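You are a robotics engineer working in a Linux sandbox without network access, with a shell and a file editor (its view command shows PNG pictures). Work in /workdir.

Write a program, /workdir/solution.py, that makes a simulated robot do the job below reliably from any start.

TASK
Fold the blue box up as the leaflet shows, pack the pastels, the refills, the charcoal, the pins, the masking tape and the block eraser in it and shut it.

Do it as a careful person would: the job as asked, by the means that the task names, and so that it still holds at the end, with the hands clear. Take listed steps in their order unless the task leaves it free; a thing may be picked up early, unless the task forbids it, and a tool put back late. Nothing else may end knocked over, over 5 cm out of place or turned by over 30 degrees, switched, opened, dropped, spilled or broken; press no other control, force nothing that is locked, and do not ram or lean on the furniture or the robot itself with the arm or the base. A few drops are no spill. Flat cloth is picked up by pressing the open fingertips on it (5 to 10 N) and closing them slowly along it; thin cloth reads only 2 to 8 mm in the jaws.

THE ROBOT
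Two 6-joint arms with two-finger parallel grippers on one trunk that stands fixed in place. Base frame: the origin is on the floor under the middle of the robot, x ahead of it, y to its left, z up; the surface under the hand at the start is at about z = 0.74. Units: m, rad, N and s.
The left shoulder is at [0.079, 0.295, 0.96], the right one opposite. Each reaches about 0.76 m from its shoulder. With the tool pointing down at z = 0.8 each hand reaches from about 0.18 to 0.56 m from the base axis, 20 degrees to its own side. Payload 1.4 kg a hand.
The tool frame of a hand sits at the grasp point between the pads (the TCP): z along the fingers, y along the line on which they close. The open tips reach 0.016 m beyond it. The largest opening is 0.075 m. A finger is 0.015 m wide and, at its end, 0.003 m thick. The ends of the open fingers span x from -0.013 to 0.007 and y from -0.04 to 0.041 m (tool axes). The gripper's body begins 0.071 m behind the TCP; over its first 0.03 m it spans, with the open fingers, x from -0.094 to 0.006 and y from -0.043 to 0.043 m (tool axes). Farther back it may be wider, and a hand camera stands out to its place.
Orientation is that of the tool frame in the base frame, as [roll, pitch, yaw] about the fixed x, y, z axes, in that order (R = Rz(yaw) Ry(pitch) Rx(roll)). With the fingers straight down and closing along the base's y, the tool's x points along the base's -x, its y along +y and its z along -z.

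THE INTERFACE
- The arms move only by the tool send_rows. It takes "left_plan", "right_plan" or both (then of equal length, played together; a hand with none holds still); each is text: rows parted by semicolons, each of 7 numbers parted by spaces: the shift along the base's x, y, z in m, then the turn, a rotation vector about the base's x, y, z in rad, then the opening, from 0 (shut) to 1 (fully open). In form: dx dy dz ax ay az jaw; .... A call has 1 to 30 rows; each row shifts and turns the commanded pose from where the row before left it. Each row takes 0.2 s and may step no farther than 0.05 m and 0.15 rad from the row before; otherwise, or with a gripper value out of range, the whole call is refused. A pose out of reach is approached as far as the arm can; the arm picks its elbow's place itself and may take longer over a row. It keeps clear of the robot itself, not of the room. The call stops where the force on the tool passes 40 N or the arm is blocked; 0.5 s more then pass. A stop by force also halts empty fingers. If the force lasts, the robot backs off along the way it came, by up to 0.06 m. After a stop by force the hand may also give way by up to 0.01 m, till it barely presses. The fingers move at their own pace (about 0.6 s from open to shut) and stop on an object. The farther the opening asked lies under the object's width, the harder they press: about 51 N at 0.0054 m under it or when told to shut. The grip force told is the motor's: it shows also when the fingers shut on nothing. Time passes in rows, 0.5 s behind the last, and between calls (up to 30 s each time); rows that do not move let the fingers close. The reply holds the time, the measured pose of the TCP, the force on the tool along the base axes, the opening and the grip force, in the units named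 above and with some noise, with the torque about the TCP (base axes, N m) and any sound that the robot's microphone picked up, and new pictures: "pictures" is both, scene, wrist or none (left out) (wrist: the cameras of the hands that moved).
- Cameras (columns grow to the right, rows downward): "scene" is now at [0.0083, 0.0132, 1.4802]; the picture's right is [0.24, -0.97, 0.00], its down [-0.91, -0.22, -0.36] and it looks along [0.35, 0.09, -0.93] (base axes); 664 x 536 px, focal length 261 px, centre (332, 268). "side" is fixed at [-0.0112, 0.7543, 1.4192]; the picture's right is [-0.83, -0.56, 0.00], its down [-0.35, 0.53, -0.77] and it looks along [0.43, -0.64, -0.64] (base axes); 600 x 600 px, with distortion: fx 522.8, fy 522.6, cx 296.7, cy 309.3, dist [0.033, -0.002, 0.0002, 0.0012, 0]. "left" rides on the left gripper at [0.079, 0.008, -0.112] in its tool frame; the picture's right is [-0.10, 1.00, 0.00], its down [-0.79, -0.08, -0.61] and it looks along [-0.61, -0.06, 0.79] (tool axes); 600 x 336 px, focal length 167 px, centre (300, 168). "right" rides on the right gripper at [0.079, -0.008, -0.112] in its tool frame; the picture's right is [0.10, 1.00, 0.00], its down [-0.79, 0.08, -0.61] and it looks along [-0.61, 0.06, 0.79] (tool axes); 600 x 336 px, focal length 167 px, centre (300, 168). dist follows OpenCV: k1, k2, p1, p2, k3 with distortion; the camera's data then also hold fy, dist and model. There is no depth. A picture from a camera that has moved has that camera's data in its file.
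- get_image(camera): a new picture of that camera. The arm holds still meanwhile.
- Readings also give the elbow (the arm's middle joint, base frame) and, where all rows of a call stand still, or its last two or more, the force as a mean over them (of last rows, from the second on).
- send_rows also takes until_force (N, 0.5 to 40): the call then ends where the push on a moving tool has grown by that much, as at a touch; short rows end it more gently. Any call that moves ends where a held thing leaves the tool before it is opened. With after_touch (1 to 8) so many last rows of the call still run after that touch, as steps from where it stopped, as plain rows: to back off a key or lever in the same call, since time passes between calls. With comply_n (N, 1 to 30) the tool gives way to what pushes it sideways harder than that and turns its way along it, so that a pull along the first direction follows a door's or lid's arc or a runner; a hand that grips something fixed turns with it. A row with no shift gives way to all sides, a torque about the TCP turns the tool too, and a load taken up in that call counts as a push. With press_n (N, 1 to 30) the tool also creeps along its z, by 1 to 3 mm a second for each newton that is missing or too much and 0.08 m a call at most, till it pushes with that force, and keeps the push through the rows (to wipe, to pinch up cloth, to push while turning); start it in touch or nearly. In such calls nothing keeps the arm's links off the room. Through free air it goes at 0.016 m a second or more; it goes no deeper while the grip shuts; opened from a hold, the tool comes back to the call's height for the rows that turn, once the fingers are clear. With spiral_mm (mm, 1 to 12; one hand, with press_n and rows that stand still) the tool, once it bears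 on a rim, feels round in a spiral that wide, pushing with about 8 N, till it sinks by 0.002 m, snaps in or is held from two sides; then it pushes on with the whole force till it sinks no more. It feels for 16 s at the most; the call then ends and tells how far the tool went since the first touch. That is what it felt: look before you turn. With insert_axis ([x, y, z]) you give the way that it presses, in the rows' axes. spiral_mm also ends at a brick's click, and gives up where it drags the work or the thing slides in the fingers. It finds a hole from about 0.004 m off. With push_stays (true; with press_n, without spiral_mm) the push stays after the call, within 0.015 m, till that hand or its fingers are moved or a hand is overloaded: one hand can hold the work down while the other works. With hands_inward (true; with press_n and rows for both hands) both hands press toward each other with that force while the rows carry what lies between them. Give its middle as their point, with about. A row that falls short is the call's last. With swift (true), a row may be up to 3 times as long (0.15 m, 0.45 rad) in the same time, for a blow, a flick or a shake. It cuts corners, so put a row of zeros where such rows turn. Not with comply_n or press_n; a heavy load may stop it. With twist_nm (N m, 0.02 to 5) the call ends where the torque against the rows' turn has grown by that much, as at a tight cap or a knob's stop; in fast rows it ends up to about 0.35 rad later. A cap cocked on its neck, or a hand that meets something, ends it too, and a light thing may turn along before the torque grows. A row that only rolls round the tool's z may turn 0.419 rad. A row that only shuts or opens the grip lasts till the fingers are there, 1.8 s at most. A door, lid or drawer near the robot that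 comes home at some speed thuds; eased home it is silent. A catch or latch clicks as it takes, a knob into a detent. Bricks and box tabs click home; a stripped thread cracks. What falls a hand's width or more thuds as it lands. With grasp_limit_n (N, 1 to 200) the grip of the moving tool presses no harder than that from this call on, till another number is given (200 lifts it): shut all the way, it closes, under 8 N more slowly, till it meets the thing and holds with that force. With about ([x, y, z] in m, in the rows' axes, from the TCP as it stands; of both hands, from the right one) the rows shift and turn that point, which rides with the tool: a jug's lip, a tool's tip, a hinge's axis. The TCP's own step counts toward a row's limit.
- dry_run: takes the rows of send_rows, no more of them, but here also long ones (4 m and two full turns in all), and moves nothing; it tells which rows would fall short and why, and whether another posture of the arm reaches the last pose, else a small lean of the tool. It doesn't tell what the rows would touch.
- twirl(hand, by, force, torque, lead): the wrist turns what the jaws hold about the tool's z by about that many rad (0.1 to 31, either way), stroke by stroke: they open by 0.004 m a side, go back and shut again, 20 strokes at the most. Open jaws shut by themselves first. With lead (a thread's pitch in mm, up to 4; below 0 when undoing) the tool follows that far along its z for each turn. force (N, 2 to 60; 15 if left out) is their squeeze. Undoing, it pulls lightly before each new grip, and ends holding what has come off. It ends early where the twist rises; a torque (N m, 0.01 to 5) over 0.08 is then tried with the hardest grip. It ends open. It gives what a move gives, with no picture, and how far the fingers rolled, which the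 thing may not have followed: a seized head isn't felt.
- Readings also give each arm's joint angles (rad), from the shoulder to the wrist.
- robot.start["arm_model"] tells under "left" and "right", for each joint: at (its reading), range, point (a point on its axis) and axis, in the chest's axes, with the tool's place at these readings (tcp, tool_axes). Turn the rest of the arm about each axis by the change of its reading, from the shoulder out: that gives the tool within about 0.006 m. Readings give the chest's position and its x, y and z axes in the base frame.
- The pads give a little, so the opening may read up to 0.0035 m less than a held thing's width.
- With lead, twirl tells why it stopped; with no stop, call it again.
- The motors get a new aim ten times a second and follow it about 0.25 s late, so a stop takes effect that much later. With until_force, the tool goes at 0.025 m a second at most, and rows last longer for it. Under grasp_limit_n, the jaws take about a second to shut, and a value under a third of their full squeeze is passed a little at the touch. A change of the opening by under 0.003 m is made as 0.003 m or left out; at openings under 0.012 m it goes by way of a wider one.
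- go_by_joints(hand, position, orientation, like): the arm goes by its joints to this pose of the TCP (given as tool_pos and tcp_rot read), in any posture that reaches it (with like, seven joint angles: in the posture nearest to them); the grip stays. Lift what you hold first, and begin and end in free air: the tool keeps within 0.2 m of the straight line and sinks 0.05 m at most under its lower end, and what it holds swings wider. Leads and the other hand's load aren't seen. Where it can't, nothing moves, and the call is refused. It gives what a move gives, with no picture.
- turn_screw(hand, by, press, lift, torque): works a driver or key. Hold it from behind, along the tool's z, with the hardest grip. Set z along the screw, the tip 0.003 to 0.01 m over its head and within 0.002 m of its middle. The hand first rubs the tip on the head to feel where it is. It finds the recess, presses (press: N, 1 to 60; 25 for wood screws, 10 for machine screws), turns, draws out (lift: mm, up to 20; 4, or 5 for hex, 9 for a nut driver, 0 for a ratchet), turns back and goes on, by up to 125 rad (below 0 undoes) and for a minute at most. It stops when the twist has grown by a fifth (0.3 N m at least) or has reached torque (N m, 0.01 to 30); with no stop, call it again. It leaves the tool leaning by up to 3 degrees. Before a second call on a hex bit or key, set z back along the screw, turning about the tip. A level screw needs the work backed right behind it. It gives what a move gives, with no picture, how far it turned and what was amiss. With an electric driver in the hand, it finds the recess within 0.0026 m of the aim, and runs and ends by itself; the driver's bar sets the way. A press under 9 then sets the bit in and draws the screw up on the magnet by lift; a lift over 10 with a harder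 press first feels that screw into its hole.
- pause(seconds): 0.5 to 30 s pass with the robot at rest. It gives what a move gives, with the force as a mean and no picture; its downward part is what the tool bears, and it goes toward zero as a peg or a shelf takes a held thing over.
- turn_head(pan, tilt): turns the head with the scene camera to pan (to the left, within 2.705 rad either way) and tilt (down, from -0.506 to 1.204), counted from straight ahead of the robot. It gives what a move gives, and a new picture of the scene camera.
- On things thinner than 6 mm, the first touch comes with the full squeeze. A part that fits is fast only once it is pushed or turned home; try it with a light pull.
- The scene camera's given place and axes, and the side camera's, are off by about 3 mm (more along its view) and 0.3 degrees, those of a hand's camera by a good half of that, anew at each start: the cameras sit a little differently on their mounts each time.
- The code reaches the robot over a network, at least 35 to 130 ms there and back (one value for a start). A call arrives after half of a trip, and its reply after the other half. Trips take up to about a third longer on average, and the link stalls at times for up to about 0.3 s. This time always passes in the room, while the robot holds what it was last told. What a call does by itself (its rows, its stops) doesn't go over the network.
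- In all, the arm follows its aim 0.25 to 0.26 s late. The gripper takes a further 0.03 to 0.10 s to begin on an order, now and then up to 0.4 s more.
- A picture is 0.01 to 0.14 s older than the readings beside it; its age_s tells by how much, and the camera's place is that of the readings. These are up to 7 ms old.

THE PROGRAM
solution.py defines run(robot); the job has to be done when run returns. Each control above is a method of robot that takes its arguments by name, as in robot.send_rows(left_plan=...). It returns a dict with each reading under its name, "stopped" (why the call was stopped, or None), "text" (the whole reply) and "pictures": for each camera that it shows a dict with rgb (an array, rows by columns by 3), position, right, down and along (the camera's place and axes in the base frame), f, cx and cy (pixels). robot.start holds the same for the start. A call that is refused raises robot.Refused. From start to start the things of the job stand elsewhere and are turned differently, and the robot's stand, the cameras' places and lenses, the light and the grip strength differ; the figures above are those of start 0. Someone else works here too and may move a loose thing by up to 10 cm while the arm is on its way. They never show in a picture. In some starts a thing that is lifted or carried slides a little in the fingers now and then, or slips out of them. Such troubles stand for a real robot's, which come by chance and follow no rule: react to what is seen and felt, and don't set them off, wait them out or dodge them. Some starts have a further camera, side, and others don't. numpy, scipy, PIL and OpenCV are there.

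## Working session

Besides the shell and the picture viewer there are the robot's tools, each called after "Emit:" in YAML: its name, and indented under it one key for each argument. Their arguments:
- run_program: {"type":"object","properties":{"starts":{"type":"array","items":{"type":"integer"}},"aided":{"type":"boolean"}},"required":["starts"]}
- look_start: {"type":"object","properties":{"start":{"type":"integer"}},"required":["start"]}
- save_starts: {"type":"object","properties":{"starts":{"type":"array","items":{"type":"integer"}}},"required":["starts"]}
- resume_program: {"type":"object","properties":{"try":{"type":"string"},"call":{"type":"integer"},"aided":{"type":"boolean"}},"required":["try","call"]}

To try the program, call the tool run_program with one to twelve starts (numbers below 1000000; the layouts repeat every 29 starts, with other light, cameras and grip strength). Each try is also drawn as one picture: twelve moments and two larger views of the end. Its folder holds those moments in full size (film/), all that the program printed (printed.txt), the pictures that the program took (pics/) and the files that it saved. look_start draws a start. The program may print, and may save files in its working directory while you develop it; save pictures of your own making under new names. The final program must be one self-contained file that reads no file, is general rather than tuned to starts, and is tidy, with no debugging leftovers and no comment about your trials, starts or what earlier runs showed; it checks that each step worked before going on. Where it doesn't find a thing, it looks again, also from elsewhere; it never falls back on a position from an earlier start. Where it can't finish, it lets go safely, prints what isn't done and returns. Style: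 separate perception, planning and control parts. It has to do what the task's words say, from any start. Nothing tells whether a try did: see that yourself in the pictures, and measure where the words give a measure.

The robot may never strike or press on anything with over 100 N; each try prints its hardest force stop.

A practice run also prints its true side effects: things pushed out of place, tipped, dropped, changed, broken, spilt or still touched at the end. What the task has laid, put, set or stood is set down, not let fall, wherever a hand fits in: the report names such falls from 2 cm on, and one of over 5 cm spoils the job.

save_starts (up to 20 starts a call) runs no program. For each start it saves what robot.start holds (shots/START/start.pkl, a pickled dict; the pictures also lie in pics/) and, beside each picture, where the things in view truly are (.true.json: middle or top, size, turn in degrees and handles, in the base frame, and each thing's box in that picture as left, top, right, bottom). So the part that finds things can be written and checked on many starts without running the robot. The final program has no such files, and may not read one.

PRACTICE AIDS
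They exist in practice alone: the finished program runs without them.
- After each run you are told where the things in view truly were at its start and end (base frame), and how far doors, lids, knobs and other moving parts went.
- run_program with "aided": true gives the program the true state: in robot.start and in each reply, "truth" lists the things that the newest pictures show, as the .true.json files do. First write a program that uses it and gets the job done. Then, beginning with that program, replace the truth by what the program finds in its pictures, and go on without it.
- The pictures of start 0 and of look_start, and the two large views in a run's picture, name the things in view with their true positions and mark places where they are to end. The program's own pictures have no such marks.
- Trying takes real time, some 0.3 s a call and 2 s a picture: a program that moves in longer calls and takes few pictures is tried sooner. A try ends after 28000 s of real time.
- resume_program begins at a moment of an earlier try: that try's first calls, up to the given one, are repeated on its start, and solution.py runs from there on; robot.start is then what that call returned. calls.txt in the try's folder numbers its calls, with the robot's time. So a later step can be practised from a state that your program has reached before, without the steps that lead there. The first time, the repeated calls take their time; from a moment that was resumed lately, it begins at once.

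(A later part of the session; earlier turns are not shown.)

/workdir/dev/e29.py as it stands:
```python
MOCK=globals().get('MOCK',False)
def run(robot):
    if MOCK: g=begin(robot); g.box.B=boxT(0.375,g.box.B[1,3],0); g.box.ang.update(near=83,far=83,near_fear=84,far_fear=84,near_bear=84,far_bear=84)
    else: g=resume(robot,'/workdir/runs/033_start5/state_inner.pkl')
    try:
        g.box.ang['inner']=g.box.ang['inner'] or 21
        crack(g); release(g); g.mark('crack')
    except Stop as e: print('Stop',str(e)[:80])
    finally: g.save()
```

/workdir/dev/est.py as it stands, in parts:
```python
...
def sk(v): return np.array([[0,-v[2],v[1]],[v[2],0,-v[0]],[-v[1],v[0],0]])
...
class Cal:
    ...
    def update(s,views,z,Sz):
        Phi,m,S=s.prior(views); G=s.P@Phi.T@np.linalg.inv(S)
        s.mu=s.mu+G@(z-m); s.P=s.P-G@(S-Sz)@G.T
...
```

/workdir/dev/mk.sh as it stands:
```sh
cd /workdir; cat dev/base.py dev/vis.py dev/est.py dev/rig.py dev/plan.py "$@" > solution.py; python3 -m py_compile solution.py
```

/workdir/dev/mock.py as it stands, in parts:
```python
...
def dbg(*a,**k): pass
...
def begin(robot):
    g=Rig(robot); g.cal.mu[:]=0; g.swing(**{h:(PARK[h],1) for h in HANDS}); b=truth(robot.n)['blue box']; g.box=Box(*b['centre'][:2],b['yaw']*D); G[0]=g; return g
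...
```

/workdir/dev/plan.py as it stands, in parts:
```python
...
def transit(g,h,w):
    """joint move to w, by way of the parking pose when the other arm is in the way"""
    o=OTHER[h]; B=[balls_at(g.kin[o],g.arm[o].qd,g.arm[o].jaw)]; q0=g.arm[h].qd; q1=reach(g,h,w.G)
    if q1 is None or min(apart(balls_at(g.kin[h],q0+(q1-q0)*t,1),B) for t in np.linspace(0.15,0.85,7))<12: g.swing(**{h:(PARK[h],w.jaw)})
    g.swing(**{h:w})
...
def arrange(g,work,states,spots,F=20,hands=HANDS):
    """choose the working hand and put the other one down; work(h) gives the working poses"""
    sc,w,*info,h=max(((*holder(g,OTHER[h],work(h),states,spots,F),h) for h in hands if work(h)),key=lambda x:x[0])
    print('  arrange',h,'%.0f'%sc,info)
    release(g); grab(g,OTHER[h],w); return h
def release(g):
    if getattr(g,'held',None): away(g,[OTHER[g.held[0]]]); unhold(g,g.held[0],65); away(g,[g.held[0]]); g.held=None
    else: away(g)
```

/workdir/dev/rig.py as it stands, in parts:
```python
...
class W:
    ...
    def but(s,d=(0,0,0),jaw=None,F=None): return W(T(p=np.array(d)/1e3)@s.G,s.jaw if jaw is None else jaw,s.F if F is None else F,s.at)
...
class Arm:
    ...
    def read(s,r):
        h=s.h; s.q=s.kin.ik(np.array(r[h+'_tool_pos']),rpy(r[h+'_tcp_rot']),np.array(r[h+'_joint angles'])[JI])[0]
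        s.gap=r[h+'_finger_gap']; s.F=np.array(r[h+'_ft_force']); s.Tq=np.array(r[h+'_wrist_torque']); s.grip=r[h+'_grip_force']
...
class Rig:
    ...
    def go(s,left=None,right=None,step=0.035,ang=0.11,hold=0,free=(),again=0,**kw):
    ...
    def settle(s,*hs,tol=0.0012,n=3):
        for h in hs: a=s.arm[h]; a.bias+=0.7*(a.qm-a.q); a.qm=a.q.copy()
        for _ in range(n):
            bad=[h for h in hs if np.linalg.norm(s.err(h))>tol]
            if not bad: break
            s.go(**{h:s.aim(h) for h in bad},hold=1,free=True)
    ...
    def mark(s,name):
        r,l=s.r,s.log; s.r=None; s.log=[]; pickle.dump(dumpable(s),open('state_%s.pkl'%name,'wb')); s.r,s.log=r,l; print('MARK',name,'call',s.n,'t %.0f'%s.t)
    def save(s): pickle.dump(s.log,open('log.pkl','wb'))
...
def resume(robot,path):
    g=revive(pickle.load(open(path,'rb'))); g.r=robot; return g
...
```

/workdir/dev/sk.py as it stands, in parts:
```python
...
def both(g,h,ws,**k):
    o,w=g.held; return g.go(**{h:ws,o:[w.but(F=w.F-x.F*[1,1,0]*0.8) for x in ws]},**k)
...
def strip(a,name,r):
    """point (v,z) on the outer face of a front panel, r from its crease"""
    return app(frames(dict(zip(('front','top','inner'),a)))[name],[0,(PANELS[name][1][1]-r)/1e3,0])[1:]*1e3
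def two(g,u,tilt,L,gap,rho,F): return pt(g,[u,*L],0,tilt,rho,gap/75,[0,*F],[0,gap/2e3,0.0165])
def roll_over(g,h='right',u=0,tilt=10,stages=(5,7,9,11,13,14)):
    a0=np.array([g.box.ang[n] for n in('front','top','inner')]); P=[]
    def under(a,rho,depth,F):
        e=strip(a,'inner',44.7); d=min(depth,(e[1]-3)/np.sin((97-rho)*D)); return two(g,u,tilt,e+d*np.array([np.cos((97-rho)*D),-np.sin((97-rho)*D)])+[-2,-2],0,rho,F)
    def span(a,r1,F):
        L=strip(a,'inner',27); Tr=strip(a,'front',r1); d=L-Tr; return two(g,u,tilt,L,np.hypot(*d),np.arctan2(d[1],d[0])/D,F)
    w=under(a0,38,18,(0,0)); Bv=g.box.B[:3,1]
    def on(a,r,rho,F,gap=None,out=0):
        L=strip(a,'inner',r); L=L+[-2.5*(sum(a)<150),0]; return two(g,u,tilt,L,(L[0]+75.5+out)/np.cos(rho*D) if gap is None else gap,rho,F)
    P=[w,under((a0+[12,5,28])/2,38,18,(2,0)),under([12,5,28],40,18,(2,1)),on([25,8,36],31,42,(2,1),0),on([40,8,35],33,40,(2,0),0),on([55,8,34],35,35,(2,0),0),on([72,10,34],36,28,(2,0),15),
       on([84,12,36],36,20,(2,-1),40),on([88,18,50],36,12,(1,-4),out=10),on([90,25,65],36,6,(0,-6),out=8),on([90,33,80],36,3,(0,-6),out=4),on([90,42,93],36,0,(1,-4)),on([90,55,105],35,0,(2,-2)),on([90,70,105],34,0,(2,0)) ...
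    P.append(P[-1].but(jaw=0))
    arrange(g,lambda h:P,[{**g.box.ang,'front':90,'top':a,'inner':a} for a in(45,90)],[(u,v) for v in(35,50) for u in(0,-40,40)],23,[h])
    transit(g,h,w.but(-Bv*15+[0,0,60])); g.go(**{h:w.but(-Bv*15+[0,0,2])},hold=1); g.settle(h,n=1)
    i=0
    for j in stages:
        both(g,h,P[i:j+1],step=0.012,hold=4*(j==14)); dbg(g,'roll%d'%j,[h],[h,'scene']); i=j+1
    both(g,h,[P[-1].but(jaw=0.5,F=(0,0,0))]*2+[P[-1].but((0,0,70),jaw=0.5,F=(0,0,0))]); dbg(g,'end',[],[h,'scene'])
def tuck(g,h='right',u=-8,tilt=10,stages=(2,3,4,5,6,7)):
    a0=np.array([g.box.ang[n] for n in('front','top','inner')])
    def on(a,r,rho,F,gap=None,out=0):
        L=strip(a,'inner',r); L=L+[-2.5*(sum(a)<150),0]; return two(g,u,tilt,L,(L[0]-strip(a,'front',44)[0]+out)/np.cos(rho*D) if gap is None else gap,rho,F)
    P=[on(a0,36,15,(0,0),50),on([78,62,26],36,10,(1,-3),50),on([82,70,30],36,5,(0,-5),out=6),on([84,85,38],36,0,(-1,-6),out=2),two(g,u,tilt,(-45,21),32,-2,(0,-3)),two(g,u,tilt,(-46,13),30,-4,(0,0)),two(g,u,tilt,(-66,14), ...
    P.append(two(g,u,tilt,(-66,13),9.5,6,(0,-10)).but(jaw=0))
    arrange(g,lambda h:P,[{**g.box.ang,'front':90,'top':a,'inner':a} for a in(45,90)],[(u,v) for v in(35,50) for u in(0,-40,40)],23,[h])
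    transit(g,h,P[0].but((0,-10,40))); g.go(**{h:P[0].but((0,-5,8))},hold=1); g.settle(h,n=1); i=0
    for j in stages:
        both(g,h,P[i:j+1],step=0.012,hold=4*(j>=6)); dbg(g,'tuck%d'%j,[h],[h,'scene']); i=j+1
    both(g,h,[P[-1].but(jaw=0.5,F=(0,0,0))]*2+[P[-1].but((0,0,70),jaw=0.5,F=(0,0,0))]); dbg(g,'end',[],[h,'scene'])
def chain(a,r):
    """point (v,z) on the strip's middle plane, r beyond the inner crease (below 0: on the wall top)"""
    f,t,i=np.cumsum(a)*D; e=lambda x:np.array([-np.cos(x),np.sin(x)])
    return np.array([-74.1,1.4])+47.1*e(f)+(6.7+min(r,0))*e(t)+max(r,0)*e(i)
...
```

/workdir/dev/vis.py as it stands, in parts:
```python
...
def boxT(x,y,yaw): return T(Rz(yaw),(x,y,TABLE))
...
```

```bash
cd /workdir; cat dev/vis.py dev/est.py dev/mock.py dev/view.py; bash dev/mk.sh dev/sk.py dev/e29.py; ls runs | tail -5
```

```text
TABLE=0.740
CARD=0.0028
def _sym(half): return half+[(-u,v) for u,v in half[::-1]]
def _panels():
    P={'base':(None,None,None,_sym([(96.4,-74.1),(96.4,74.1)])),
       'front':('base',(0,-74.1),(-1,0),_sym([(97.8,-121.2),(97.8,-74.1)])),
       'top':('front',(0,-121.2),(-1,0),_sym([(93.6,-127.9),(93.6,-121.2)])),
       'inner':('top',(0,-127.9),(-1,0),_sym([(36,-172.6),(37.5,-175.4),(68.5,-175.4),(70,-172.6),(90.5,-172.6),(93.6,-127.9)])),
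       'back':('base',(0,74.1),(1,0),_sym([(96.4,74.1),(96.4,122)])),
       'lid':('back',(0,121.2),(1,0),_sym([(92.5,121.2),(92.5,259.2)])),
       'flap':('lid',(0,259.2),(1,0),_sym([(87,259.2),(75,297.5)]))}
    for n,s in(('near',-1),('far',1)):
        m=lambda pts:[(s*u,v) for u,v in pts][::s]
        P[n]=('base',(s*96.4,0),(0,-s),m([(96.4,-71.5),(143.4,-71.5),(143.4,71.5),(96.4,71.5)]))
        P[n+'_fear']=(n,(0,-70.8),(-1,0),m([(99.6,-130),(131,-130),(141.5,-110.5),(141.5,-70.8),(99.6,-70.8)]))
        P[n+'_bear']=(n,(0,70.5),(1,0),m([(99.6,70.5),(141.5,70.5),(141.5,105),(131,125),(99.6,125)]))
        P[n+'_wing']=('lid',(s*92,0),(0,-s),m([(92,127),(98.5,128),(105,132),(112,139),(121,151.5),(131,169),(131,237),(92,252)]))
    return P
PANELS=_panels()
NAMES=[n for n in PANELS if n!='base']
def T(R=np.eye(3),p=(0,0,0)):
    M=np.eye(4); M[:3,:3]=R; M[:3,3]=p; return M
def app(M,P): return np.asarray(P)@M[:3,:3].T+M[:3,3]
def inv(M): return T(M[:3,:3].T,-M[:3,:3].T@M[:3,3])
def rod(v): return cv2.Rodrigues(np.asarray(v,float))[0]
def frames(ang):
    F={'base':np.eye(4)}
    for n in NAMES:
        par,h,a,_=PANELS[n]; h=np.array([h[0]/1e3,h[1]/1e3,CARD/2]); R=rod(np.array([a[0],a[1],0.])*ang.get(n,0)*D)
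        F[n]=F[par]@T(R,h-R@h)
    return F
def boxT(x,y,yaw): return T(Rz(yaw),(x,y,TABLE))
def camT(c): 
    R=np.array([c['right'],c['down'],c['along']],float).T
    U,_,Vt=np.linalg.svd(R); return T(U@Vt,c['position'])
def pix(c,Q):
    z=np.maximum(Q[...,2],1e-3); x=Q[...,0]/z; y=Q[...,1]/z
    if 'dist' in c:
        k1,k2,p1,p2,k3=c['dist']; r2=np.minimum(x*x+y*y,2); s=1+k1*r2+k2*r2*r2
        x,y=x*s+2*p1*x*y+p2*(r2+2*x*x),y*s+p1*(r2+2*y*y)+2*p2*x*y
    return np.stack([c['f']*x+c['cx']-.5,c.get('fy',c['f'])*y+c['cy']-.5],-1)
def _samples():
    S={}
    for n,(_,_,_,poly) in PANELS.items():
        poly=np.array(poly,float)/1e3; pts=[];dirs=[]
        for a,b in zip(poly,np.roll(poly,-1,0)):
            L=np.linalg.norm(b-a); k=int(L/0.004)
            for t in (np.arange(k)+.5)/max(k,1):
                for z in(0,CARD): pts.append([*(a+t*(b-a)),z]); dirs.append([*(b-a)/L,0])
        S[n]=(np.array(pts),np.array(dirs))
    return S
SAMPLES=_samples()
def clipz(Q,z0=0.01):
    out=[]
    for a,b in zip(Q,np.roll(Q,-1,0)):
        if a[2]>=z0: out.append(a)
        if (a[2]>=z0)!=(b[2]>=z0): out.append(a+(b-a)*(z0-a[2])/(b[2]-a[2]))
    return np.array(out)
def silhouette(c,M,F,sc=3):
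    H,W=c['rgb'].shape[:2]; m=np.zeros((H*sc,W*sc),np.uint8)
    for n,(_,_,_,poly) in PANELS.items():
        P=np.array(poly)/1e3; A=app(M@F[n],np.c_[P,0*P[:,0]]); B=app(M@F[n],np.c_[P,0*P[:,0]+CARD])
        faces=[A,B]+[np.array([A[i-1],A[i],B[i],B[i-1]]) for i in range(len(P))]
        for Q in faces:
            if Q[:,2].min()<0.01: Q=clipz(Q)
            if len(Q)>2: cv2.fillPoly(m,[np.round(((pix(c,Q)+.5)*sc-.5)*16).astype(np.int32)],255,shift=4)
    return m
def look(m,p,sc=3):
    q=np.round((p+.5)*sc-.5).astype(int)
    return m[np.clip(q[...,1],0,m.shape[0]-1),np.clip(q[...,0],0,m.shape[1]-1)]>0
def outline(c,M,F):
    """silhouette samples: panel index, local point, pixel, outward normal"""
    H,W=c['rgb'].shape[:2]; m=silhouette(c,M,F); out=[]
    for i,n in enumerate(PANELS):
        P,Dn=SAMPLES[n]; Q=app(M@F[n],P); p=pix(c,Q); t=pix(c,app(M@F[n],P+Dn*1e-3))-p
        t/=np.linalg.norm(t,axis=1)[:,None]+1e-9; nr=np.c_[t[:,1],-t[:,0]]
        nr[look(m,p+nr*1.5)]*=-1
        ok=(Q[:,2]>0.03)&(p[:,0]>4)&(p[:,0]<W-5)&(p[:,1]>4)&(p[:,1]<H-5)
        ok&=~look(m,p+nr*0.6)&~look(m,p+nr*2)&~look(m,p+nr*3.5)&look(m,p-nr*1.5)&look(m,p-nr*3)
        pr=p.reshape(-1,2,2); d=((pr[:,0]-pr[:,1])*nr[0::2]).sum(1)
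        both=ok[0::2]&ok[1::2]; ok[0::2]&=~(both&(d<0)); ok[1::2]&=~(both&(d>=0))
        out.append(np.c_[np.full(ok.sum(),i),P[ok],p[ok],nr[ok]])
    o=np.vstack(out); return o[:,0].astype(int),o[:,1:4],o[:,4:6],o[:,6:8]
def maps(c):
    if '_maps' not in c:
        f=c['rgb'].astype(np.float32); s=cv2.GaussianBlur(f,(0,0),0.8)
        c['_maps']=((s[...,2]-s[...,0])/(s.sum(2)+25),cv2.GaussianBlur(f[...,0]*.6+f[...,1]*.4,(0,0),0.5))
    return c['_maps']
def edges(c,p,nr,reach):
    blue,lum=maps(c); ts=np.arange(-reach-4,reach+4.01,0.5); g=(p[:,None]+ts[None,:,None]*nr[:,None]).astype(np.float32)
    b=cv2.remap(blue,g[...,0],g[...,1],cv2.INTER_LINEAR,borderMode=cv2.BORDER_REPLICATE); l=cv2.remap(lum,g[...,0],g[...,1],cv2.INTER_LINEAR,borderMode=cv2.BORDER_REPLICATE)
    k=np.arange(8,len(ts)-8); bi=(b[:,k-5]+b[:,k-7])/2; bo=(b[:,k+5]+b[:,k+7])/2; li=(l[:,k-4]+l[:,k-6])/2; lo=(l[:,k+4]+l[:,k+6])/2
    gr=(l[:,k+1]-l[:,k-1])/(lo+10)
    good=(bi>0.13)&(bo<0.11)&(bi-bo>0.09)&(lo>1.25*li)
    sc=np.where(good,gr*np.exp(-0.5*(ts[k]/(reach*0.9))**2),0); j=sc.argmax(1); r=np.arange(len(p)); ok=sc[r,j]>0.04; j=k[j]
    w=j[:,None]+np.arange(-3,4); gg=np.maximum(l[r[:,None],w+1]-l[r[:,None],w-1],0)**2
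    return (gg*ts[w]).sum(1)/(gg.sum(1)+1e-9),ok
def fit_cam(c,M,ang={},reaches=(25,15,8,4,2.5),prior=(0.02,0.1)):
    """M: box frame -> camera frame"""
    F=frames(ang); FF=np.array([F[n] for n in PANELS]); x=np.zeros(6); c0=np.array([0,0,0.13])
    def MM(x): R=rod(x[3:]); return T(R,c0-R@c0+x[:3])@M
    for re in reaches:
        i,P,p,nr=outline(c,MM(x),F)
        if len(p)<10: return MM(x),0,9,None
        d,ok=edges(c,p,nr,re); Pb=np.einsum('nij,nj->ni',FF[i,:3,:3],P)+FF[i,:3,3]
        Pb,tg,nr=Pb[ok],(p+d[:,None]*nr)[ok],nr[ok]
        res=lambda x:np.r_[((pix(c,app(MM(x),Pb))-tg)*nr).sum(1),x[:3]/prior[0],x[3:]/prior[1]]
        s=least_squares(res,x,loss='cauchy',f_scale=max(re/5,0.5),x_scale=[.01]*3+[.05]*3,max_nfev=15); x=s.x
    r=s.fun[:-6]; cov=np.linalg.inv(s.jac.T@s.jac+1e-9*np.eye(6))
    return MM(x),int((abs(r)<1).sum()),float(np.sqrt(np.mean(np.minimum(r*r,1)))) if len(r) else 9,cov
def draw(c,M,ang={},sc=2,extra=()):
    im=cv2.resize((255*(c['rgb'][...,::-1]/255.)**0.7).astype(np.uint8),None,fx=sc,fy=sc,interpolation=cv2.INTER_CUBIC); F=frames(ang)
    for n,(_,_,_,poly) in PANELS.items():
        P=np.array(poly)/1e3; Q=clipz(app(M@F[n],np.c_[P,0*P[:,0]+CARD]))
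        if len(Q)>2: cv2.polylines(im,[np.round(((pix(c,Q)+.5)*sc-.5)*16).astype(np.int32)],True,(0,255,255),1,cv2.LINE_AA,4)
    for Q in extra:
        for q in pix(c,np.atleast_2d(Q)): cv2.circle(im,tuple(int(a) for a in (q+.5)*sc),2,(0,0,255),-1)
    return im
HANDS=('left','right')
def sk(v): return np.array([[0,-v[2],v[1]],[v[2],0,-v[0]],[-v[1],v[0],0]])
def tw(R,o,p):
    M=np.zeros((6,6)); M[:3,:3]=M[3:,3:]=R; M[:3,3:]=-sk(p-o)@R; return M
def twistT(z,o): R=rod(z[3:]); return T(R,o+z[:3]-R@o)
MASS=np.array([1.47,0.98,0.47,0.4,0.7])
class Cal:
    """Gaussian belief on how hands and cameras deviate from their readings."""
    SD=np.r_[[7,7,7,35,25,45],[1.2]*12,[0.6]*6,[2]*6,[6,6,2.5],[8,11,8],[1.0]*3,[2.5]*3]*1e-3
    MU=np.r_[[0]*18,[0,.5,.2,.2,.1,0],[0,.8,0,2.8,2.5,0],[0,0,0],[0,-15,0],[0]*6]*1e-3
    NH=len(SD)
    def __init__(s,kin):
        s.kin=kin; n=s.NH
        s.sl={'left':slice(0,n),'right':slice(n,2*n),'scene':slice(2*n,2*n+6),'side':slice(2*n+6,2*n+12)}
        cam=[.003,.003,.005,.005,.005,.005]
        s.mu=np.r_[s.MU,s.MU,np.zeros(12)]; s.P=np.diag(np.r_[s.SD,s.SD,cam,cam]**2)
    def feats(s,h,q,camera=False):
        p,R,P,A=s.kin[h].fk(q,True); J=np.vstack([np.cross(A,p-P).T,A.T])
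        com=np.array([(P[1]+P[2])/2,(P[2]+P[3])/2,P[3],P[5],p+R@[-0.044,0,-0.09]])
        g=np.array([0]+[np.cross(MASS[j-1:]@(com[j-1:]-P[j]),[0,0,-9.81])@A[j] for j in range(1,6)])
        mount=tw(R,p+R@[0.079,0,-0.112],p)*camera
        return np.c_[J,J*np.sin(2*q),J*np.cos(2*q),J*g,J*np.tanh(g/0.1),np.eye(6)[:,:3],tw(np.eye(3),P[0],p)[:,3:],mount],J
    def true(s,h,q):
        p,R=s.kin[h].fk(q); z=s.feats(h,q)[0]@s.mu[s.sl[h]]
        return T(rod(z[3:])@R,p+z[:3])
    def joints(s,h,W,q):
        for _ in range(3):
            z=s.feats(h,q)[0]@s.mu[s.sl[h]]; q0=q
            q,e=s.kin[h].ik(W[:3,3]-z[:3],rod(-z[3:])@W[:3,:3],q)
            if abs(q-q0).max()<0.02: break
        return q,e
    def view(s,name,c,q=None,loose=1):
        Phi=np.zeros((6,len(s.mu)))
        if name in HANDS:
            Phi[:,s.sl[name]],J=s.feats(name,q,True); o=s.kin[name].fk(q)[0]
            N=(J@J.T*0.0016**2+np.diag([1e-4]*3+[1.2e-3]*3)**2)*loose**2
        else: Phi[:,s.sl[name]]=np.eye(6); o=np.array(c['position']); N=np.eye(6)*1e-9
        return dict(name=name,c=c,Phi=Phi,N=N,o=o,C0=camT(c),C=twistT(Phi@s.mu,o)@camT(c))
    def prior(s,views):
        Phi=np.vstack([v['Phi'] for v in views]); S=Phi@s.P@Phi.T
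        for k,v in enumerate(views): S[6*k:6*k+6,6*k:6*k+6]+=v['N']
        return Phi,Phi@s.mu,S
    def update(s,views,z,Sz):
        Phi,m,S=s.prior(views); G=s.P@Phi.T@np.linalg.inv(S)
        s.mu=s.mu+G@(z-m); s.P=s.P-G@(S-Sz)@G.T
PAN=list(PANELS)
def _anc(n): return [] if n=='base' else [n]+_anc(PANELS[n][0])
ANC=np.array([[m in _anc(n) for m in NAMES] for n in PAN])
class Box:
    def __init__(s,x,y,yaw): s.B=boxT(x,y,yaw); s.ang={n:0. for n in NAMES}
    def yaw(s): return np.arctan2(s.B[1,0],s.B[0,0])
    def text(s): return 'box %.1f %.1f %.1f '%(s.B[0,3]*1e3,s.B[1,3]*1e3,s.yaw()/D)+' '.join('%s=%.0f'%kv for kv in s.ang.items() if abs(kv[1])>=1)
def fit_box(cal,views,box,move=0.01,free={},reaches=(12,6,3,2),learn=True,tilt=1e-4):
    Phi,m,S=cal.prior(views); nz=len(m); n=nz+6+len(NAMES)
    sd=np.r_[move,move,tilt*0.1+1e-4,tilt,tilt,move*6,[free.get(k,0.3)*D for k in NAMES]]
    H0=np.zeros((n,n)); H0[:nz,:nz]=np.linalg.inv(S); H0[nz:,nz:]=np.diag(sd**-2)
    x0=np.r_[m,np.zeros(6),[box.ang[k]*D for k in NAMES]]; x=x0.copy(); B0=boxT(*box.B[:2,3],box.yaw())
    def state(x):
        B=twistT(x[nz:nz+6],B0[:3,3])@B0; ang=dict(zip(NAMES,x[nz+6:]/D)); F=frames(ang)
        return B,ang,F,[twistT(x[6*k:6*k+6],v['o'])@v['C0'] for k,v in enumerate(views)]
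    for re in reaches:
        B,ang,F,Cs=state(x); M=[]
        for v,C in zip(views,Cs):
            r=re if v['name'] in HANDS else max(re*0.5,2)
            i,P,p,nr=outline(v['c'],inv(C)@B,F)
            d,ok=edges(v['c'],p,nr,r) if len(p) else (np.zeros(0),np.zeros(0,bool))
            M.append((i[ok],P[ok],(p+d[:,None]*nr)[ok],nr[ok],max(r/5,0.5))); v['all']=len(p)
        for it in range(5):
            B,ang,F,Cs=state(x); FF=np.array([B@F[k] for k in PAN]); H=H0.copy(); gr=H0@(x0-x)
            hp=np.array([app(B@F[k],[PANELS[k][1][0]/1e3,PANELS[k][1][1]/1e3,CARD/2]) for k in NAMES])
            ha=np.array([(B@F[k])[:3,:3]@[*PANELS[k][2],0] for k in NAMES])
            for k,(v,C,(i,P,tg,nr,fs)) in enumerate(zip(views,Cs,M)):
                X=np.einsum('nij,nj->ni',FF[i,:3,:3],P)+FF[i,:3,3]; Q=app(inv(C),X)
                r=((tg-pix(v['c'],Q))*nr).sum(1); f=v['c']['f']/Q[:,2]
                G=np.c_[nr*f[:,None],-f*(nr*Q[:,:2]).sum(1)/Q[:,2]]@C[:3,:3].T
                J=np.zeros((len(r),n)); J[:,6*k:6*k+6]=-np.c_[G,np.cross(X-v['o']-x[6*k:6*k+3],G)]
                J[:,nz:nz+6]=np.c_[G,np.cross(X-B[:3,3],G)]
                J[:,nz+6:]=np.einsum('nkj,nj->nk',np.cross(ha,X[:,None]-hp),G)*ANC[i]
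                w=1/(1+(r/fs)**2)/0.45**2; H+=J.T@(J*w[:,None]); gr+=J.T@(w*r)
                v['n']=int((abs(r)<0.8).sum()); v['m']=len(r); v['C']=C
            x=x+np.linalg.solve(H,gr)
    box.B,box.ang,_,Cs=state(x); cov=np.linalg.inv(H); box.sd=dict(zip(NAMES,np.sqrt(np.diag(cov))[nz+6:]/D))
    for v,C in zip(views,Cs): v['C']=C
    if learn: cal.update(views,x[:nz],cov[:nz,:nz])
    return x
def topview(c,C,xs,ys,z):
    X,Y=np.meshgrid(xs,ys,indexing='ij'); Q=app(inv(C),np.stack([X,Y,0*X+z],-1)); return pix(c,Q).astype(np.float32)
def find_blank(v):
    res=0.004; xs=np.arange(-0.1,1.0,res); ys=np.arange(-0.8,0.8,res); g=topview(v['c'],v['C'],xs,ys,TABLE)
    b=(cv2.remap(maps(v['c'])[0],g[...,0],g[...,1],cv2.INTER_LINEAR)>0.13).astype(np.float32); best=(-9,); r=90
    for yaw in np.arange(-90,91,3)*D:
        t=np.zeros((2*r+1,2*r+1),np.uint8)
        for _,_,_,poly in PANELS.values():
            P=(np.array(poly)/1e3@Rz(yaw)[:2,:2].T)/res+r; cv2.fillPoly(t,[np.round(P[:,::-1]*16).astype(np.int32)],1,shift=4)
        t=(2.*t-cv2.dilate(t,np.ones((9,9),np.uint8))).astype(np.float32)
        sc=cv2.matchTemplate(b,t,cv2.TM_CCORR)/(t>0).sum(); i,j=np.unravel_index(sc.argmax(),sc.shape)
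        if sc[i,j]>best[0]: best=(sc[i,j],xs[i+r],ys[j+r],yaw)
    return best
# mock.py exp.py starts... : runs the plan with ideal arms, prints tight spots
exec(open('/workdir/dev/off.py').read())
import io,contextlib,os
PLAY=np.zeros(6); KP=KP*1e9; MOCK=True
def _grid(x,y,z): return np.array(np.meshgrid(x,y,z)).reshape(3,-1).T/1e3
HULL=np.r_[_grid(np.linspace(-94,6,5),np.linspace(-43,43,4),[-71,-101]),_grid([60,98],[-22,22],[-100,-135]),_grid([-79,-44,-9],[-35,0,35],[-130,-165])]
def hull_gap(G,box):
    P=app(inv(box.B)@G,HULL); F=frames(box.ang); best=(P[:,2].min()*1e3,'table')
    for n,(_,_,_,poly) in PANELS.items():
        Q=app(inv(F[n]),P)*1e3; lo=np.min(poly,0); hi=np.max(poly,0)
        d=np.linalg.norm(np.maximum(np.c_[lo-Q[:,:2],-Q[:,2]],np.c_[Q[:,:2]-hi,Q[:,2]-2.8]).clip(0),axis=1).min(); best=min(best,(d,n))
    return best
def balls_q(h,q,jaw):
    k=KIN[h]; p,R,P,_=k.fk(q,True); L=_S[:,:3].copy(); L[:4,1]+=37.5*jaw*np.array([1,-1,1,-1])
    m=np.minimum(q-k.rng[:,0],k.rng[:,1]-q); m[2]=q[2]-0.55
    return np.r_[app(T(R,p),L/1e3),_NJ@P]*1e3,np.r_[_S[:,3],_th[52:58]],(m.min(),'j%d'%m.argmin()),T(R,p)
_row=Arm.row
def row(s,qd,jaw,load=np.zeros(6)): s.tr=getattr(s,'tr',[])+[(qd,jaw)]; return _row(s,qd,jaw,load)
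Arm.row=row
def send(s,rows,hold=0,free=(),**kw):
    import traceback
    s.n+=1; n=max(len(r) for r in rows.values()); s.t+=0.2*(n+hold)+0.6
    fr=[f for f in traceback.extract_stack() if f.filename=='EXP']; loc='%s:%d'%(fr[-1].name,fr[-1].lineno) if fr else 'lib'
    for i in range(n):
        X={h:balls_q(h,*(s.arm[h].tr[i] if h in rows else (s.arm[h].q,s.arm[h].jaw))) for h in HANDS}; A,r=X['left'][:2]; B=X['right'][0]
        def note(k,v,lim,extra=''):
            if v<lim and v<TIGHT.get((loc,k),(9e9,))[0]: TIGHT[loc,k]=(v,extra)
        note('arms',(np.linalg.norm(A[:,None]-B,axis=2)-r-r[:,None]).min(),18)
        for h in rows:
            C=X[h][0]; note('body '+h[0],(np.linalg.norm(np.maximum(np.c_[C[:,0]-170,C[:,2]-868],0),axis=1)-r).min(),12); note('joint '+h[0],X[h][2][0]*100,4,X[h][2][1])
            if s.box: d,nm=hull_gap(X[h][3],s.box); note('hull '+h[0],d,6,nm)
    for h in rows: a=s.arm[h]; a.q=a.qd.copy(); a.gap=a.jaw*0.075; a.tr=[]
    return True
Rig.send=send; Rig.see=lambda s,*a,**k:[]; Rig.mark=Rig.save=Rig.took=lambda *a,**k:None
def dbg(*a,**k): pass
class Fake:
    def __getattr__(s,k): return lambda *a,**k:{}
def begin(robot):
    g=Rig(robot); g.cal.mu[:]=0; g.swing(**{h:(PARK[h],1) for h in HANDS}); b=truth(robot.n)['blue box']; g.box=Box(*b['centre'][:2],b['yaw']*D); G[0]=g; return g
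exec(compile('\n'.join(open(f).read() for f in sys.argv[1].split(',')),'EXP','exec'))
G=[0]
for n in map(int,sys.argv[2:]):
    TIGHT={}; r=Fake(); r.start=start(n); r.n=n; err=''
    with contextlib.redirect_stdout(sys.stdout if os.environ.get('V') else io.StringIO()):
        try: run(r)
        except RuntimeError as e:
            import traceback; err=' FAIL %s @%s'%(e,['%s:%d'%(f.name,f.lineno) for f in traceback.extract_tb(e.__traceback__) if f.filename=='EXP'])
    print(n,'y%.0f t%.0f'%(truth(n)['blue box']['centre'][1]*1e3,G[0].t),'; '.join('%s %s %.0f%s'%(*k,v[0],v[1] and ' '+v[1]) for k,v in TIGHT.items()),err)
# view.py run cols scale sel...   (shows logged views cropped about the box)
import sys,os,glob
for f in('base','vis','est'): exec(open(f'/workdir/dev/{f}.py').read())
run=sorted(glob.glob('/workdir/runs/*'+sys.argv[1]+'*'))[-1]; cols=int(sys.argv[2]); size=int(sys.argv[3]); cams=sys.argv[4].split(','); sel=sys.argv[5:]
L=pickle.load(open(run+'/log.pkl','rb')); ims=[]
def want(r):
    if not sel: return True
    for s in sel:
        if s[0].isdigit():
            a,b=(s.split('-')+[s])[:2]
            if int(a)<=r['n']<=int(b): return True
        elif r['tag'].startswith(s): return True
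for r in L:
    if not want(r): continue
    for v in r['V']:
        if v['name'] not in cams: continue
        c=v['c']; M=inv(v['C'])@r['B']; sc=3
        im=draw(c,M,r['ang'],sc) if os.environ.get('O') else cv2.resize((255*(c['rgb'][...,::-1]/255.)**0.65).astype(np.uint8),None,fx=sc,fy=sc,interpolation=cv2.INTER_CUBIC)
        if v['name'] in HANDS: im=im[0:240*sc,120*sc:480*sc] if not os.environ.get('F') else im[:300*sc,75*sc:525*sc]
        else:
            ctr=np.array(eval(os.environ.get('C','0,30,30')))/1e3; Q=app(M,ctr); p=pix(c,Q); w=float(os.environ.get('W',0.22))*c['f']/Q[2]
            im=cv2.getRectSubPix(im,(int(2*w*sc),int(w*sc*4/3)),tuple(map(float,p*sc)))
        im=cv2.resize(im,(size,size*2//3),interpolation=cv2.INTER_AREA if im.shape[1]>size else cv2.INTER_CUBIC)
        cv2.putText(im,'%d %s'%(r['n'],r['tag']),(3,14),0,0.5,(0,0,255),1,cv2.LINE_AA); ims.append(im)
while len(ims)%cols: ims.append(0*ims[0])
cv2.imwrite('/workdir/tmp/a.png',np.vstack([np.hstack(ims[i:i+cols]) for i in range(0,len(ims),cols)])); print(run,len(ims))
039_start5
040_start5
041_start5
042_start5
043_start5
```

Emit:
resume_program:
  try: "033_start5"
  call: 245
  aided: true

```text
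start 5: the program ran to its end; ended at 438 s after 34 calls; force stops 0; side effects: none; picture: runs/044_start5/film.png
truly, at the start (base frame, m): blue box middle [0.441, -0.107, 0.741], turned 6.0 degrees; pastels middle [0.598, 0.316, 0.753], turned 93.0 degrees; blue box inside top [0.441, -0.105, 0.743], turned 6.0 degrees; refills middle [0.484, -0.518, 0.753], turned 32.0 degrees; charcoal middle [0.513, 0.318, 0.753], turned 83.0 degrees; pins middle [0.444, -0.443, 0.753], turned 22.0 degrees; masking tape middle [0.428, 0.32, 0.754], turned 92.0 degrees; block eraser middle [0.404, -0.368, 0.753], turned 31.0 degrees; cork pad middle [0.444, -0.443, 0.742], turned 28.0 degrees; felt pad middle [0.513, 0.318, 0.742], turned 89.0 degrees; square button middle [0.58, -0.585, 0.748], turned -90.0 degrees; rocker button middle [0.58, -0.53, 0.748], turned -90.0 degrees; blue box lid flap middle [0.413, 0.17, 0.741], turned to 0.0 degrees (shut 90.0, open 0.0); handset back shell middle [0.553, -0.74, 0.75], turned -90.0 degrees; big round button middle [0.63, -0.585, 0.748], turned -90.0 degrees; square button middle [0.63, -0.53, 0.748], turned -90.0 degrees
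truly, at the end (base frame, m): blue box middle [0.382, -0.094, 0.742], turned -2.0 degrees; pastels middle [0.598, 0.316, 0.753], turned 93.0 degrees; blue box inside top [0.382, -0.092, 0.743], turned -2.0 degrees; refills middle [0.484, -0.518, 0.753], turned 32.0 degrees; charcoal middle [0.513, 0.318, 0.753], turned 83.0 degrees; pins middle [0.444, -0.443, 0.753], turned 22.0 degrees; masking tape middle [0.428, 0.32, 0.754], turned 92.0 degrees; block eraser middle [0.404, -0.368, 0.753], turned 31.0 degrees; cork pad middle [0.444, -0.443, 0.742], turned 28.0 degrees; blue box inner wall middle [0.379, -0.198, 0.799], turned to 16.7 degrees (shut 90.0, open 0.0); blue box wall top middle [0.379, -0.205, 0.774], turned to 52.8 degrees (shut 90.0, open 0.0); blue box left front ear middle [0.309, -0.165, 0.769], turned to 84.4 degrees (shut 90.0, open 0.0); blue box front wall middle [0.38, -0.186, 0.756], turned to 38.3 degrees (shut 90.0, open 0.0); felt pad middle [0.513, 0.318, 0.742], turned 89.0 degrees; blue box lid flap middle [0.39, 0.184, 0.742], turned to 0.1 degrees (shut 90.0, open 0.0); blue box right front ear middle [0.454, -0.172, 0.771], turned to 78.3 degrees (shut 90.0, open 0.0)
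truly, parts that move: blue box lid flap turns from 90 (shut) to 0 (open) degrees: 0 at the start, 0 to 0.1 on the way, 0.1 at the end; blue box left front ear turns from 90 (shut) to 0 (open) degrees: -0 at the start, -16.8 to 146.1 on the way, 84.4 at the end; blue box inner wall turns from 90 (shut) to 0 (open) degrees: 0 at the start, -3.5 to 92.4 on the way, 16.7 at the end; blue box wall top turns from 90 (shut) to 0 (open) degrees: -0 at the start, -5.6 to 93.9 on the way, 52.8 at the end; blue box front wall turns from 90 (shut) to 0 (open) degrees: -0 at the start, -2.2 to 79.3 on the way, 38.3 at the end; blue box left side turns from 90 (shut) to 0 (open) degrees: 0 at the start, 0 to 142.1 on the way, 81.3 at the end; blue box lid turns from 90 (shut) to 0 (open) degrees: 0 at the start, -0.2 to 0.6 on the way, 0 at the end; blue box back wall turns from 90 (shut) to 0 (open) degrees: -0 at the start, -0.1 to 6 on the way, -0 at the end
  arrange right 26 [(-40, 100), -45, 42]
#255 wedge |r -12,-130,44.2 -12,-147,26.3 F4,-3,-4 g25.2/0 |box 385,-92,745 y-1 t2 inner_wall=28 left_back_ear=84 wall_top=4 back_wall=2 front_wall=4 left_front_ear=84
#257 raised |r -14,-51,64.1 -13,-75,71.4 F-5,-6,0 g25.2/1 |box 385,-92,749 y-1 t6 inner_wall=24 front_wall=79 back_wall=6 left_front_ear=87 right_front_ear=87
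#260 grip1 |r -14,-101,57.2 F4,1,1 g2.0/56 |box 385,-92,744 y0 t2 inner_wall=23 wall_top=2 front_wall=58 back_wall=2 left_front_ear=84 right_front_ear=80
#262 bent1 |r -15,-112,38.9 -15,-113,40.7 F-5,-2,4 g2.2/55 |box 386,-93,741 y-1 t0 inner_wall=92 wall_top=11 front_wall=41 back_wall=-0 right_front_ear=78
#264 back |r -15,-109,54.5 -15,-111,54.1 F4,-2,-0 g2.2/56 |box 385,-94,746 y-1 t3 inner_wall=30 wall_top=-1 front_wall=46 back_wall=3
#269 grip2 |r -15,-90,45.8 -15,-92,44.7 F-7,-6,9 g2.2/57 |box 386,-94,741 y-1 t0 inner_wall=-4 wall_top=-6 front_wall=68 back_wall=-0 right_front_ear=83
#272 bent2 |r -17,-111,29.5 -17,-112,31.4 F5,1,11 g2.5/57 |box 385,-94,741 y-1 t0 inner_wall=11 wall_top=94 front_wall=39 right_front_ear=80
#276 end |box 384,-96,741 y-2 t0 inner_wall=17 wall_top=53
MARK crack call 279 t 438
```

```bash
cd /workdir; python3 - <<'E'
import re
s=open('dev/sk.py').read()
a=s.index('def tuck'); b=s.index('def chain')
s=s[:a]+'''def tuck(g,h='right',u=-8,tilt=10,stages=(2,3,4,5,6,7,8)):
    a0=np.array([g.box.ang[n] for n in('front','top','inner')])
    def on(a,r,rho,F,gap=None,out=0):
        L=strip(a,'inner',r); L=L+[-2.5*(sum(a)<150),0]; return two(g,u,tilt,L,(L[0]-strip(a,'front',44)[0]+out)/np.cos(rho*D) if gap is None else gap,rho,F)
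    P=[on(a0,35,15,(0,0),45),on([58,56,22],35,13,(2,0),45),on([76,62,30],35,10,(1,-2),45),on([82,70,42],35,5,(0,-4),out=6),on([84,78,58],35,0,(-1,-5),out=2),two(g,u,tilt,(-46,21),32,-2,(0,-3)),two(g,u,tilt,(-47,13),30,-4,(0,0)),two(g,u,tilt,(-66,14),9.5,-4,(0,0)).but(jaw=0)]
    P.append(two(g,u,tilt,(-66,13),9.5,6,(0,-10)).but(jaw=0))
    arrange(g,lambda h:P,[{**g.box.ang,'front':90,'top':a,'inner':a} for a in(45,90)],[(u,v) for v in(35,50) for u in(0,-40,40)],23,[h])
    transit(g,h,P[0].but((0,-14,40))); g.go(**{h:P[0].but((0,-8,3))},hold=1); g.settle(h,n=1); i=0
    for j in stages:
        both(g,h,P[i:j+1],step=0.012,hold=4*(j>=7)); dbg(g,'tuck%d'%j,[h],[h,'scene']); i=j+1
    both(g,h,[P[-1].but(jaw=0.5,F=(0,0,0))]*2+[P[-1].but((0,0,70),jaw=0.5,F=(0,0,0))]); dbg(g,'end',[],[h,'scene'])
'''+s[b:]
open('dev/sk.py','w').write(s)
E
cat > dev/e30.py <<'E'
MOCK=globals().get('MOCK',False)
def run(robot):
    if MOCK: g=begin(robot); g.box.B=boxT(0.375,g.box.B[1,3],0); g.box.ang.update(near=83,far=83,near_fear=84,far_fear=84,near_bear=84,far_bear=84,front=38,top=53,inner=17)
    else: g=resume(robot,'/workdir/runs/044_start5/state_crack.pkl')
    try:
        g.box.B=boxT(0.382,-0.094,-2*D) if not MOCK else g.box.B
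        g.box.ang.update(front=38,top=53,inner=17); tuck(g); release(g); g.mark('front')
    except Stop as e: print('Stop',str(e)[:80])
    finally: g.save()
E
python3 dev/mock.py dev/plan.py,dev/sk.py,dev/e30.py 5 && bash dev/mk.sh dev/sk.py dev/e30.py; python3 - <<'E'
import pickle
L=pickle.load(open('/workdir/runs/044_start5/log.pkl','rb'))
print(L[-1]['B'], L[-1]['truth']['blue box'])
E
```

```text
5 y-107 t33  
[[ 9.99959485e-01  9.00155302e-03  4.13979327e-06  3.87318948e-01]
 [-9.00155305e-03  9.99959485e-01  6.05921849e-06 -9.06929525e-02]
 [-4.08508317e-06 -6.09623757e-06  1.00000000e+00  7.40024593e-01]
 [ 0.00000000e+00  0.00000000e+00  0.00000000e+00  1.00000000e+00]] {'name': 'blue box', 'centre': [0.384, -0.096, 0.741], 'size': [0.193, 0.148, 0.003], 'yaw': -2.0, 'tilt': 0, 'foot_top_z': [0.74, 0.743]}
```

```bash
cd /workdir; sed -i 's/boxT(0.382,-0.094,-2\*D)/boxT(0.384,-0.093,-2*D)/' dev/e30.py; bash dev/mk.sh dev/sk.py dev/e30.py
```

```text
(no output)
```

Emit:
resume_program:
  try: "044_start5"
  call: 279
  aided: true

```text
start 5: the program ran to its end; ended at 475 s after 35 calls; force stops 0; side effects: none; picture: runs/045_start5/film.png
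truly, at the start (base frame, m): blue box middle [0.441, -0.107, 0.741], turned 6.0 degrees; pastels middle [0.598, 0.316, 0.753], turned 93.0 degrees; blue box inside top [0.441, -0.105, 0.743], turned 6.0 degrees; refills middle [0.484, -0.518, 0.753], turned 32.0 degrees; charcoal middle [0.513, 0.318, 0.753], turned 83.0 degrees; pins middle [0.444, -0.443, 0.753], turned 22.0 degrees; masking tape middle [0.428, 0.32, 0.754], turned 92.0 degrees; block eraser middle [0.404, -0.368, 0.753], turned 31.0 degrees; cork pad middle [0.444, -0.443, 0.742], turned 28.0 degrees; felt pad middle [0.513, 0.318, 0.742], turned 89.0 degrees; square button middle [0.58, -0.585, 0.748], turned -90.0 degrees; rocker button middle [0.58, -0.53, 0.748], turned -90.0 degrees; blue box lid flap middle [0.413, 0.17, 0.741], turned to 0.0 degrees (shut 90.0, open 0.0); handset back shell middle [0.553, -0.74, 0.75], turned -90.0 degrees; big round button middle [0.63, -0.585, 0.748], turned -90.0 degrees; square button middle [0.63, -0.53, 0.748], turned -90.0 degrees
truly, at the end (base frame, m): blue box middle [0.383, -0.094, 0.741], turned -2.0 degrees; pastels middle [0.598, 0.316, 0.753], turned 93.0 degrees; blue box inside top [0.383, -0.092, 0.743], turned -2.0 degrees; refills middle [0.484, -0.518, 0.753], turned 32.0 degrees; charcoal middle [0.513, 0.318, 0.753], turned 83.0 degrees; pins middle [0.444, -0.443, 0.753], turned 22.0 degrees; masking tape middle [0.428, 0.32, 0.754], turned 92.0 degrees; block eraser middle [0.404, -0.368, 0.753], turned 31.0 degrees; cork pad middle [0.444, -0.443, 0.742], turned 28.0 degrees; blue box wall top middle [0.379, -0.211, 0.758], turned to 115.3 degrees (shut 90.0, open 0.0); blue box left front ear middle [0.309, -0.158,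 0.77], turned to 98.6 degrees (shut 90.0, open 0.0); blue box inner wall middle [0.38, -0.186, 0.753], turned to 65.3 degrees (shut 90.0, open 0.0); blue box front wall middle [0.38, -0.191, 0.748], turned to 17.1 degrees (shut 90.0, open 0.0); felt pad middle [0.513, 0.318, 0.742], turned 89.0 degrees; blue box lid flap middle [0.391, 0.184, 0.742], turned to 0.1 degrees (shut 90.0, open 0.0); blue box right front ear middle [0.453, -0.162, 0.77], turned to 98.6 degrees (shut 90.0, open 0.0)
truly, parts that move: blue box lid flap turns from 90 (shut) to 0 (open) degrees: 0 at the start, 0 to 0.1 on the way, 0.1 at the end; blue box inner wall turns from 90 (shut) to 0 (open) degrees: 21.1 at the start, -3.5 to 92.4 on the way, 65.3 at the end; blue box wall top turns from 90 (shut) to 0 (open) degrees: -0.1 at the start, -5.6 to 117.2 on the way, 115.3 at the end; blue box front wall turns from 90 (shut) to 0 (open) degrees: 0.3 at the start, 0.2 to 79.3 on the way, 17.1 at the end; blue box right front ear turns from 90 (shut) to 0 (open) degrees: 78.5 at the start, 78.3 to 102.5 on the way, 98.6 at the end; blue box left front ear turns from 90 (shut) to 0 (open) degrees: 84.1 at the start, 84.1 to 102.3 on the way, 98.6 at the end; blue box right side turns from 90 (shut) to 0 (open) degrees: 83.5 at the start, 77.2 to 83.5 on the way, 80.3 at the end; blue box left side turns from 90 (shut) to 0 (open) degrees: 82.9 at the start, 80 to 82.9 on the way, 80 at the end
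  arrange right 25 [(0, 50), -94, 42]
#290 tuck2 |r -6,-47,58.6 -4,-91,50.6 F-6,-2,4 g45.1/0 |box 382,-94,741 y-2 t0 inner_wall=36 wall_top=73 front_wall=33 left_front_ear=84 left_back_ear=84 right_back_ear=83 right_front_ear=78
#293 tuck3 |r -6,-49,41.2 -5,-97,38.2 F-3,-2,4 g48.2/0 |box 383,-94,741 y-2 t0 inner_wall=45 front_wall=17 wall_top=82 right_front_ear=83
#296 tuck4 |r -6,-55,25.9 -5,-93,27.3 F-4,-2,5 g37.5/1 |box 383,-94,741 y-2 t0 inner_wall=56 front_wall=12 wall_top=94 left_front_ear=90 right_front_ear=90
#299 tuck5 |r -6,-58,18.6 -6,-90,21.0 F-2,-5,5 g31.9/1 |box 383,-94,741 y-2 t0 inner_wall=57 front_wall=14 wall_top=106 left_front_ear=97 right_front_ear=97
#302 tuck6 |r -5,-57,12.6 -5,-89,16.0 F-3,-5,5 g31.9/2 |box 383,-94,741 y-2 t0 front_wall=11 wall_top=116
#305 tuck7 |r -5,-74,13.5 F3,2,1 g0.0/44 |box 383,-94,741 y-2 t0 inner_wall=59 front_wall=15 left_front_ear=102 right_front_ear=102
#308 tuck8 |r -5,-75,9.4 F1,1,2 g0.0/43 |box 383,-94,741 y-2 t0 inner_wall=64 front_wall=16 wall_top=117 left_front_ear=98 right_front_ear=98
#311 end |box 383,-94,741 y-2 t0 inner_wall=65 wall_top=116 front_wall=17
MARK front call 314 t 475
```

```bash
cd /workdir; python3 - <<'E'
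s=open('dev/sk.py').read()
a=s.index('def roll_over'); b=s.index('def chain')
s=s[:a]+'''def tuck(g,h='right',u=-8,tilt=10,stages=(3,4,5,6,7,8,9,10)):
    f0,t0,i0=[g.box.ang[n] for n in('front','top','inner')]; R=42
    def behind(f,F=0,out=0):
        a=[f,t0,i0]; p=strip(a,'front',47)+14*np.array([np.sin(R*D),-np.cos(R*D)]) if f<90-R else strip(a,'front',34)
        return two(g,u,tilt,p+[-out,0]+75*np.array([np.cos(R*D),np.sin(R*D)]),75,R,(F,0))
    def on(a,rho,F,r=35):
        L=strip(a,'inner',r); return two(g,u,tilt,L,(L[0]-strip(a,'front',30)[0])/np.cos(rho*D),rho,F)
    P=[behind(f0,0,9),behind(50,3),behind(70,5),behind(88,6),on([88,t0,i0],R,(6,0)),on([88,65,27],28,(5,-3)),on([88,77,40],12,(3,-4)),on([89,88,53],0,(1,-4)),two(g,u,tilt,(-56,21),19.5,-3,(0,0)),two(g,u,tilt,(-66,21),9.5,-3,(0,0)).but(jaw=0)]
    P.append(two(g,u,tilt,(-66,19),9.5,8,(0,-10)).but(jaw=0))
    arrange(g,lambda h:P,[{**g.box.ang,'front':90,'top':a,'inner':a} for a in(45,90)],[(u,v) for v in(35,50) for u in(0,-40,40)],23,[h])
    transit(g,h,P[0].but((0,-25,45))); g.go(**{h:P[0]},hold=1); g.settle(h,n=1); i=0
    for j in stages:
        both(g,h,P[i:j+1],step=0.012,hold=4*(j>=9)); dbg(g,'tuck%d'%j,[h],[h,'scene']); i=j+1
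    both(g,h,[P[-1].but(jaw=0.5,F=(0,0,0))]*2+[P[-1].but((0,0,70),jaw=0.5,F=(0,0,0))]); dbg(g,'end',[],[h,'scene'])
'''+s[b:]
open('dev/sk.py','w').write(s)
E
python3 dev/mock.py dev/plan.py,dev/sk.py,dev/e30.py 5 && bash dev/mk.sh dev/sk.py dev/e30.py
```

```text
5 y-107 t35  
```

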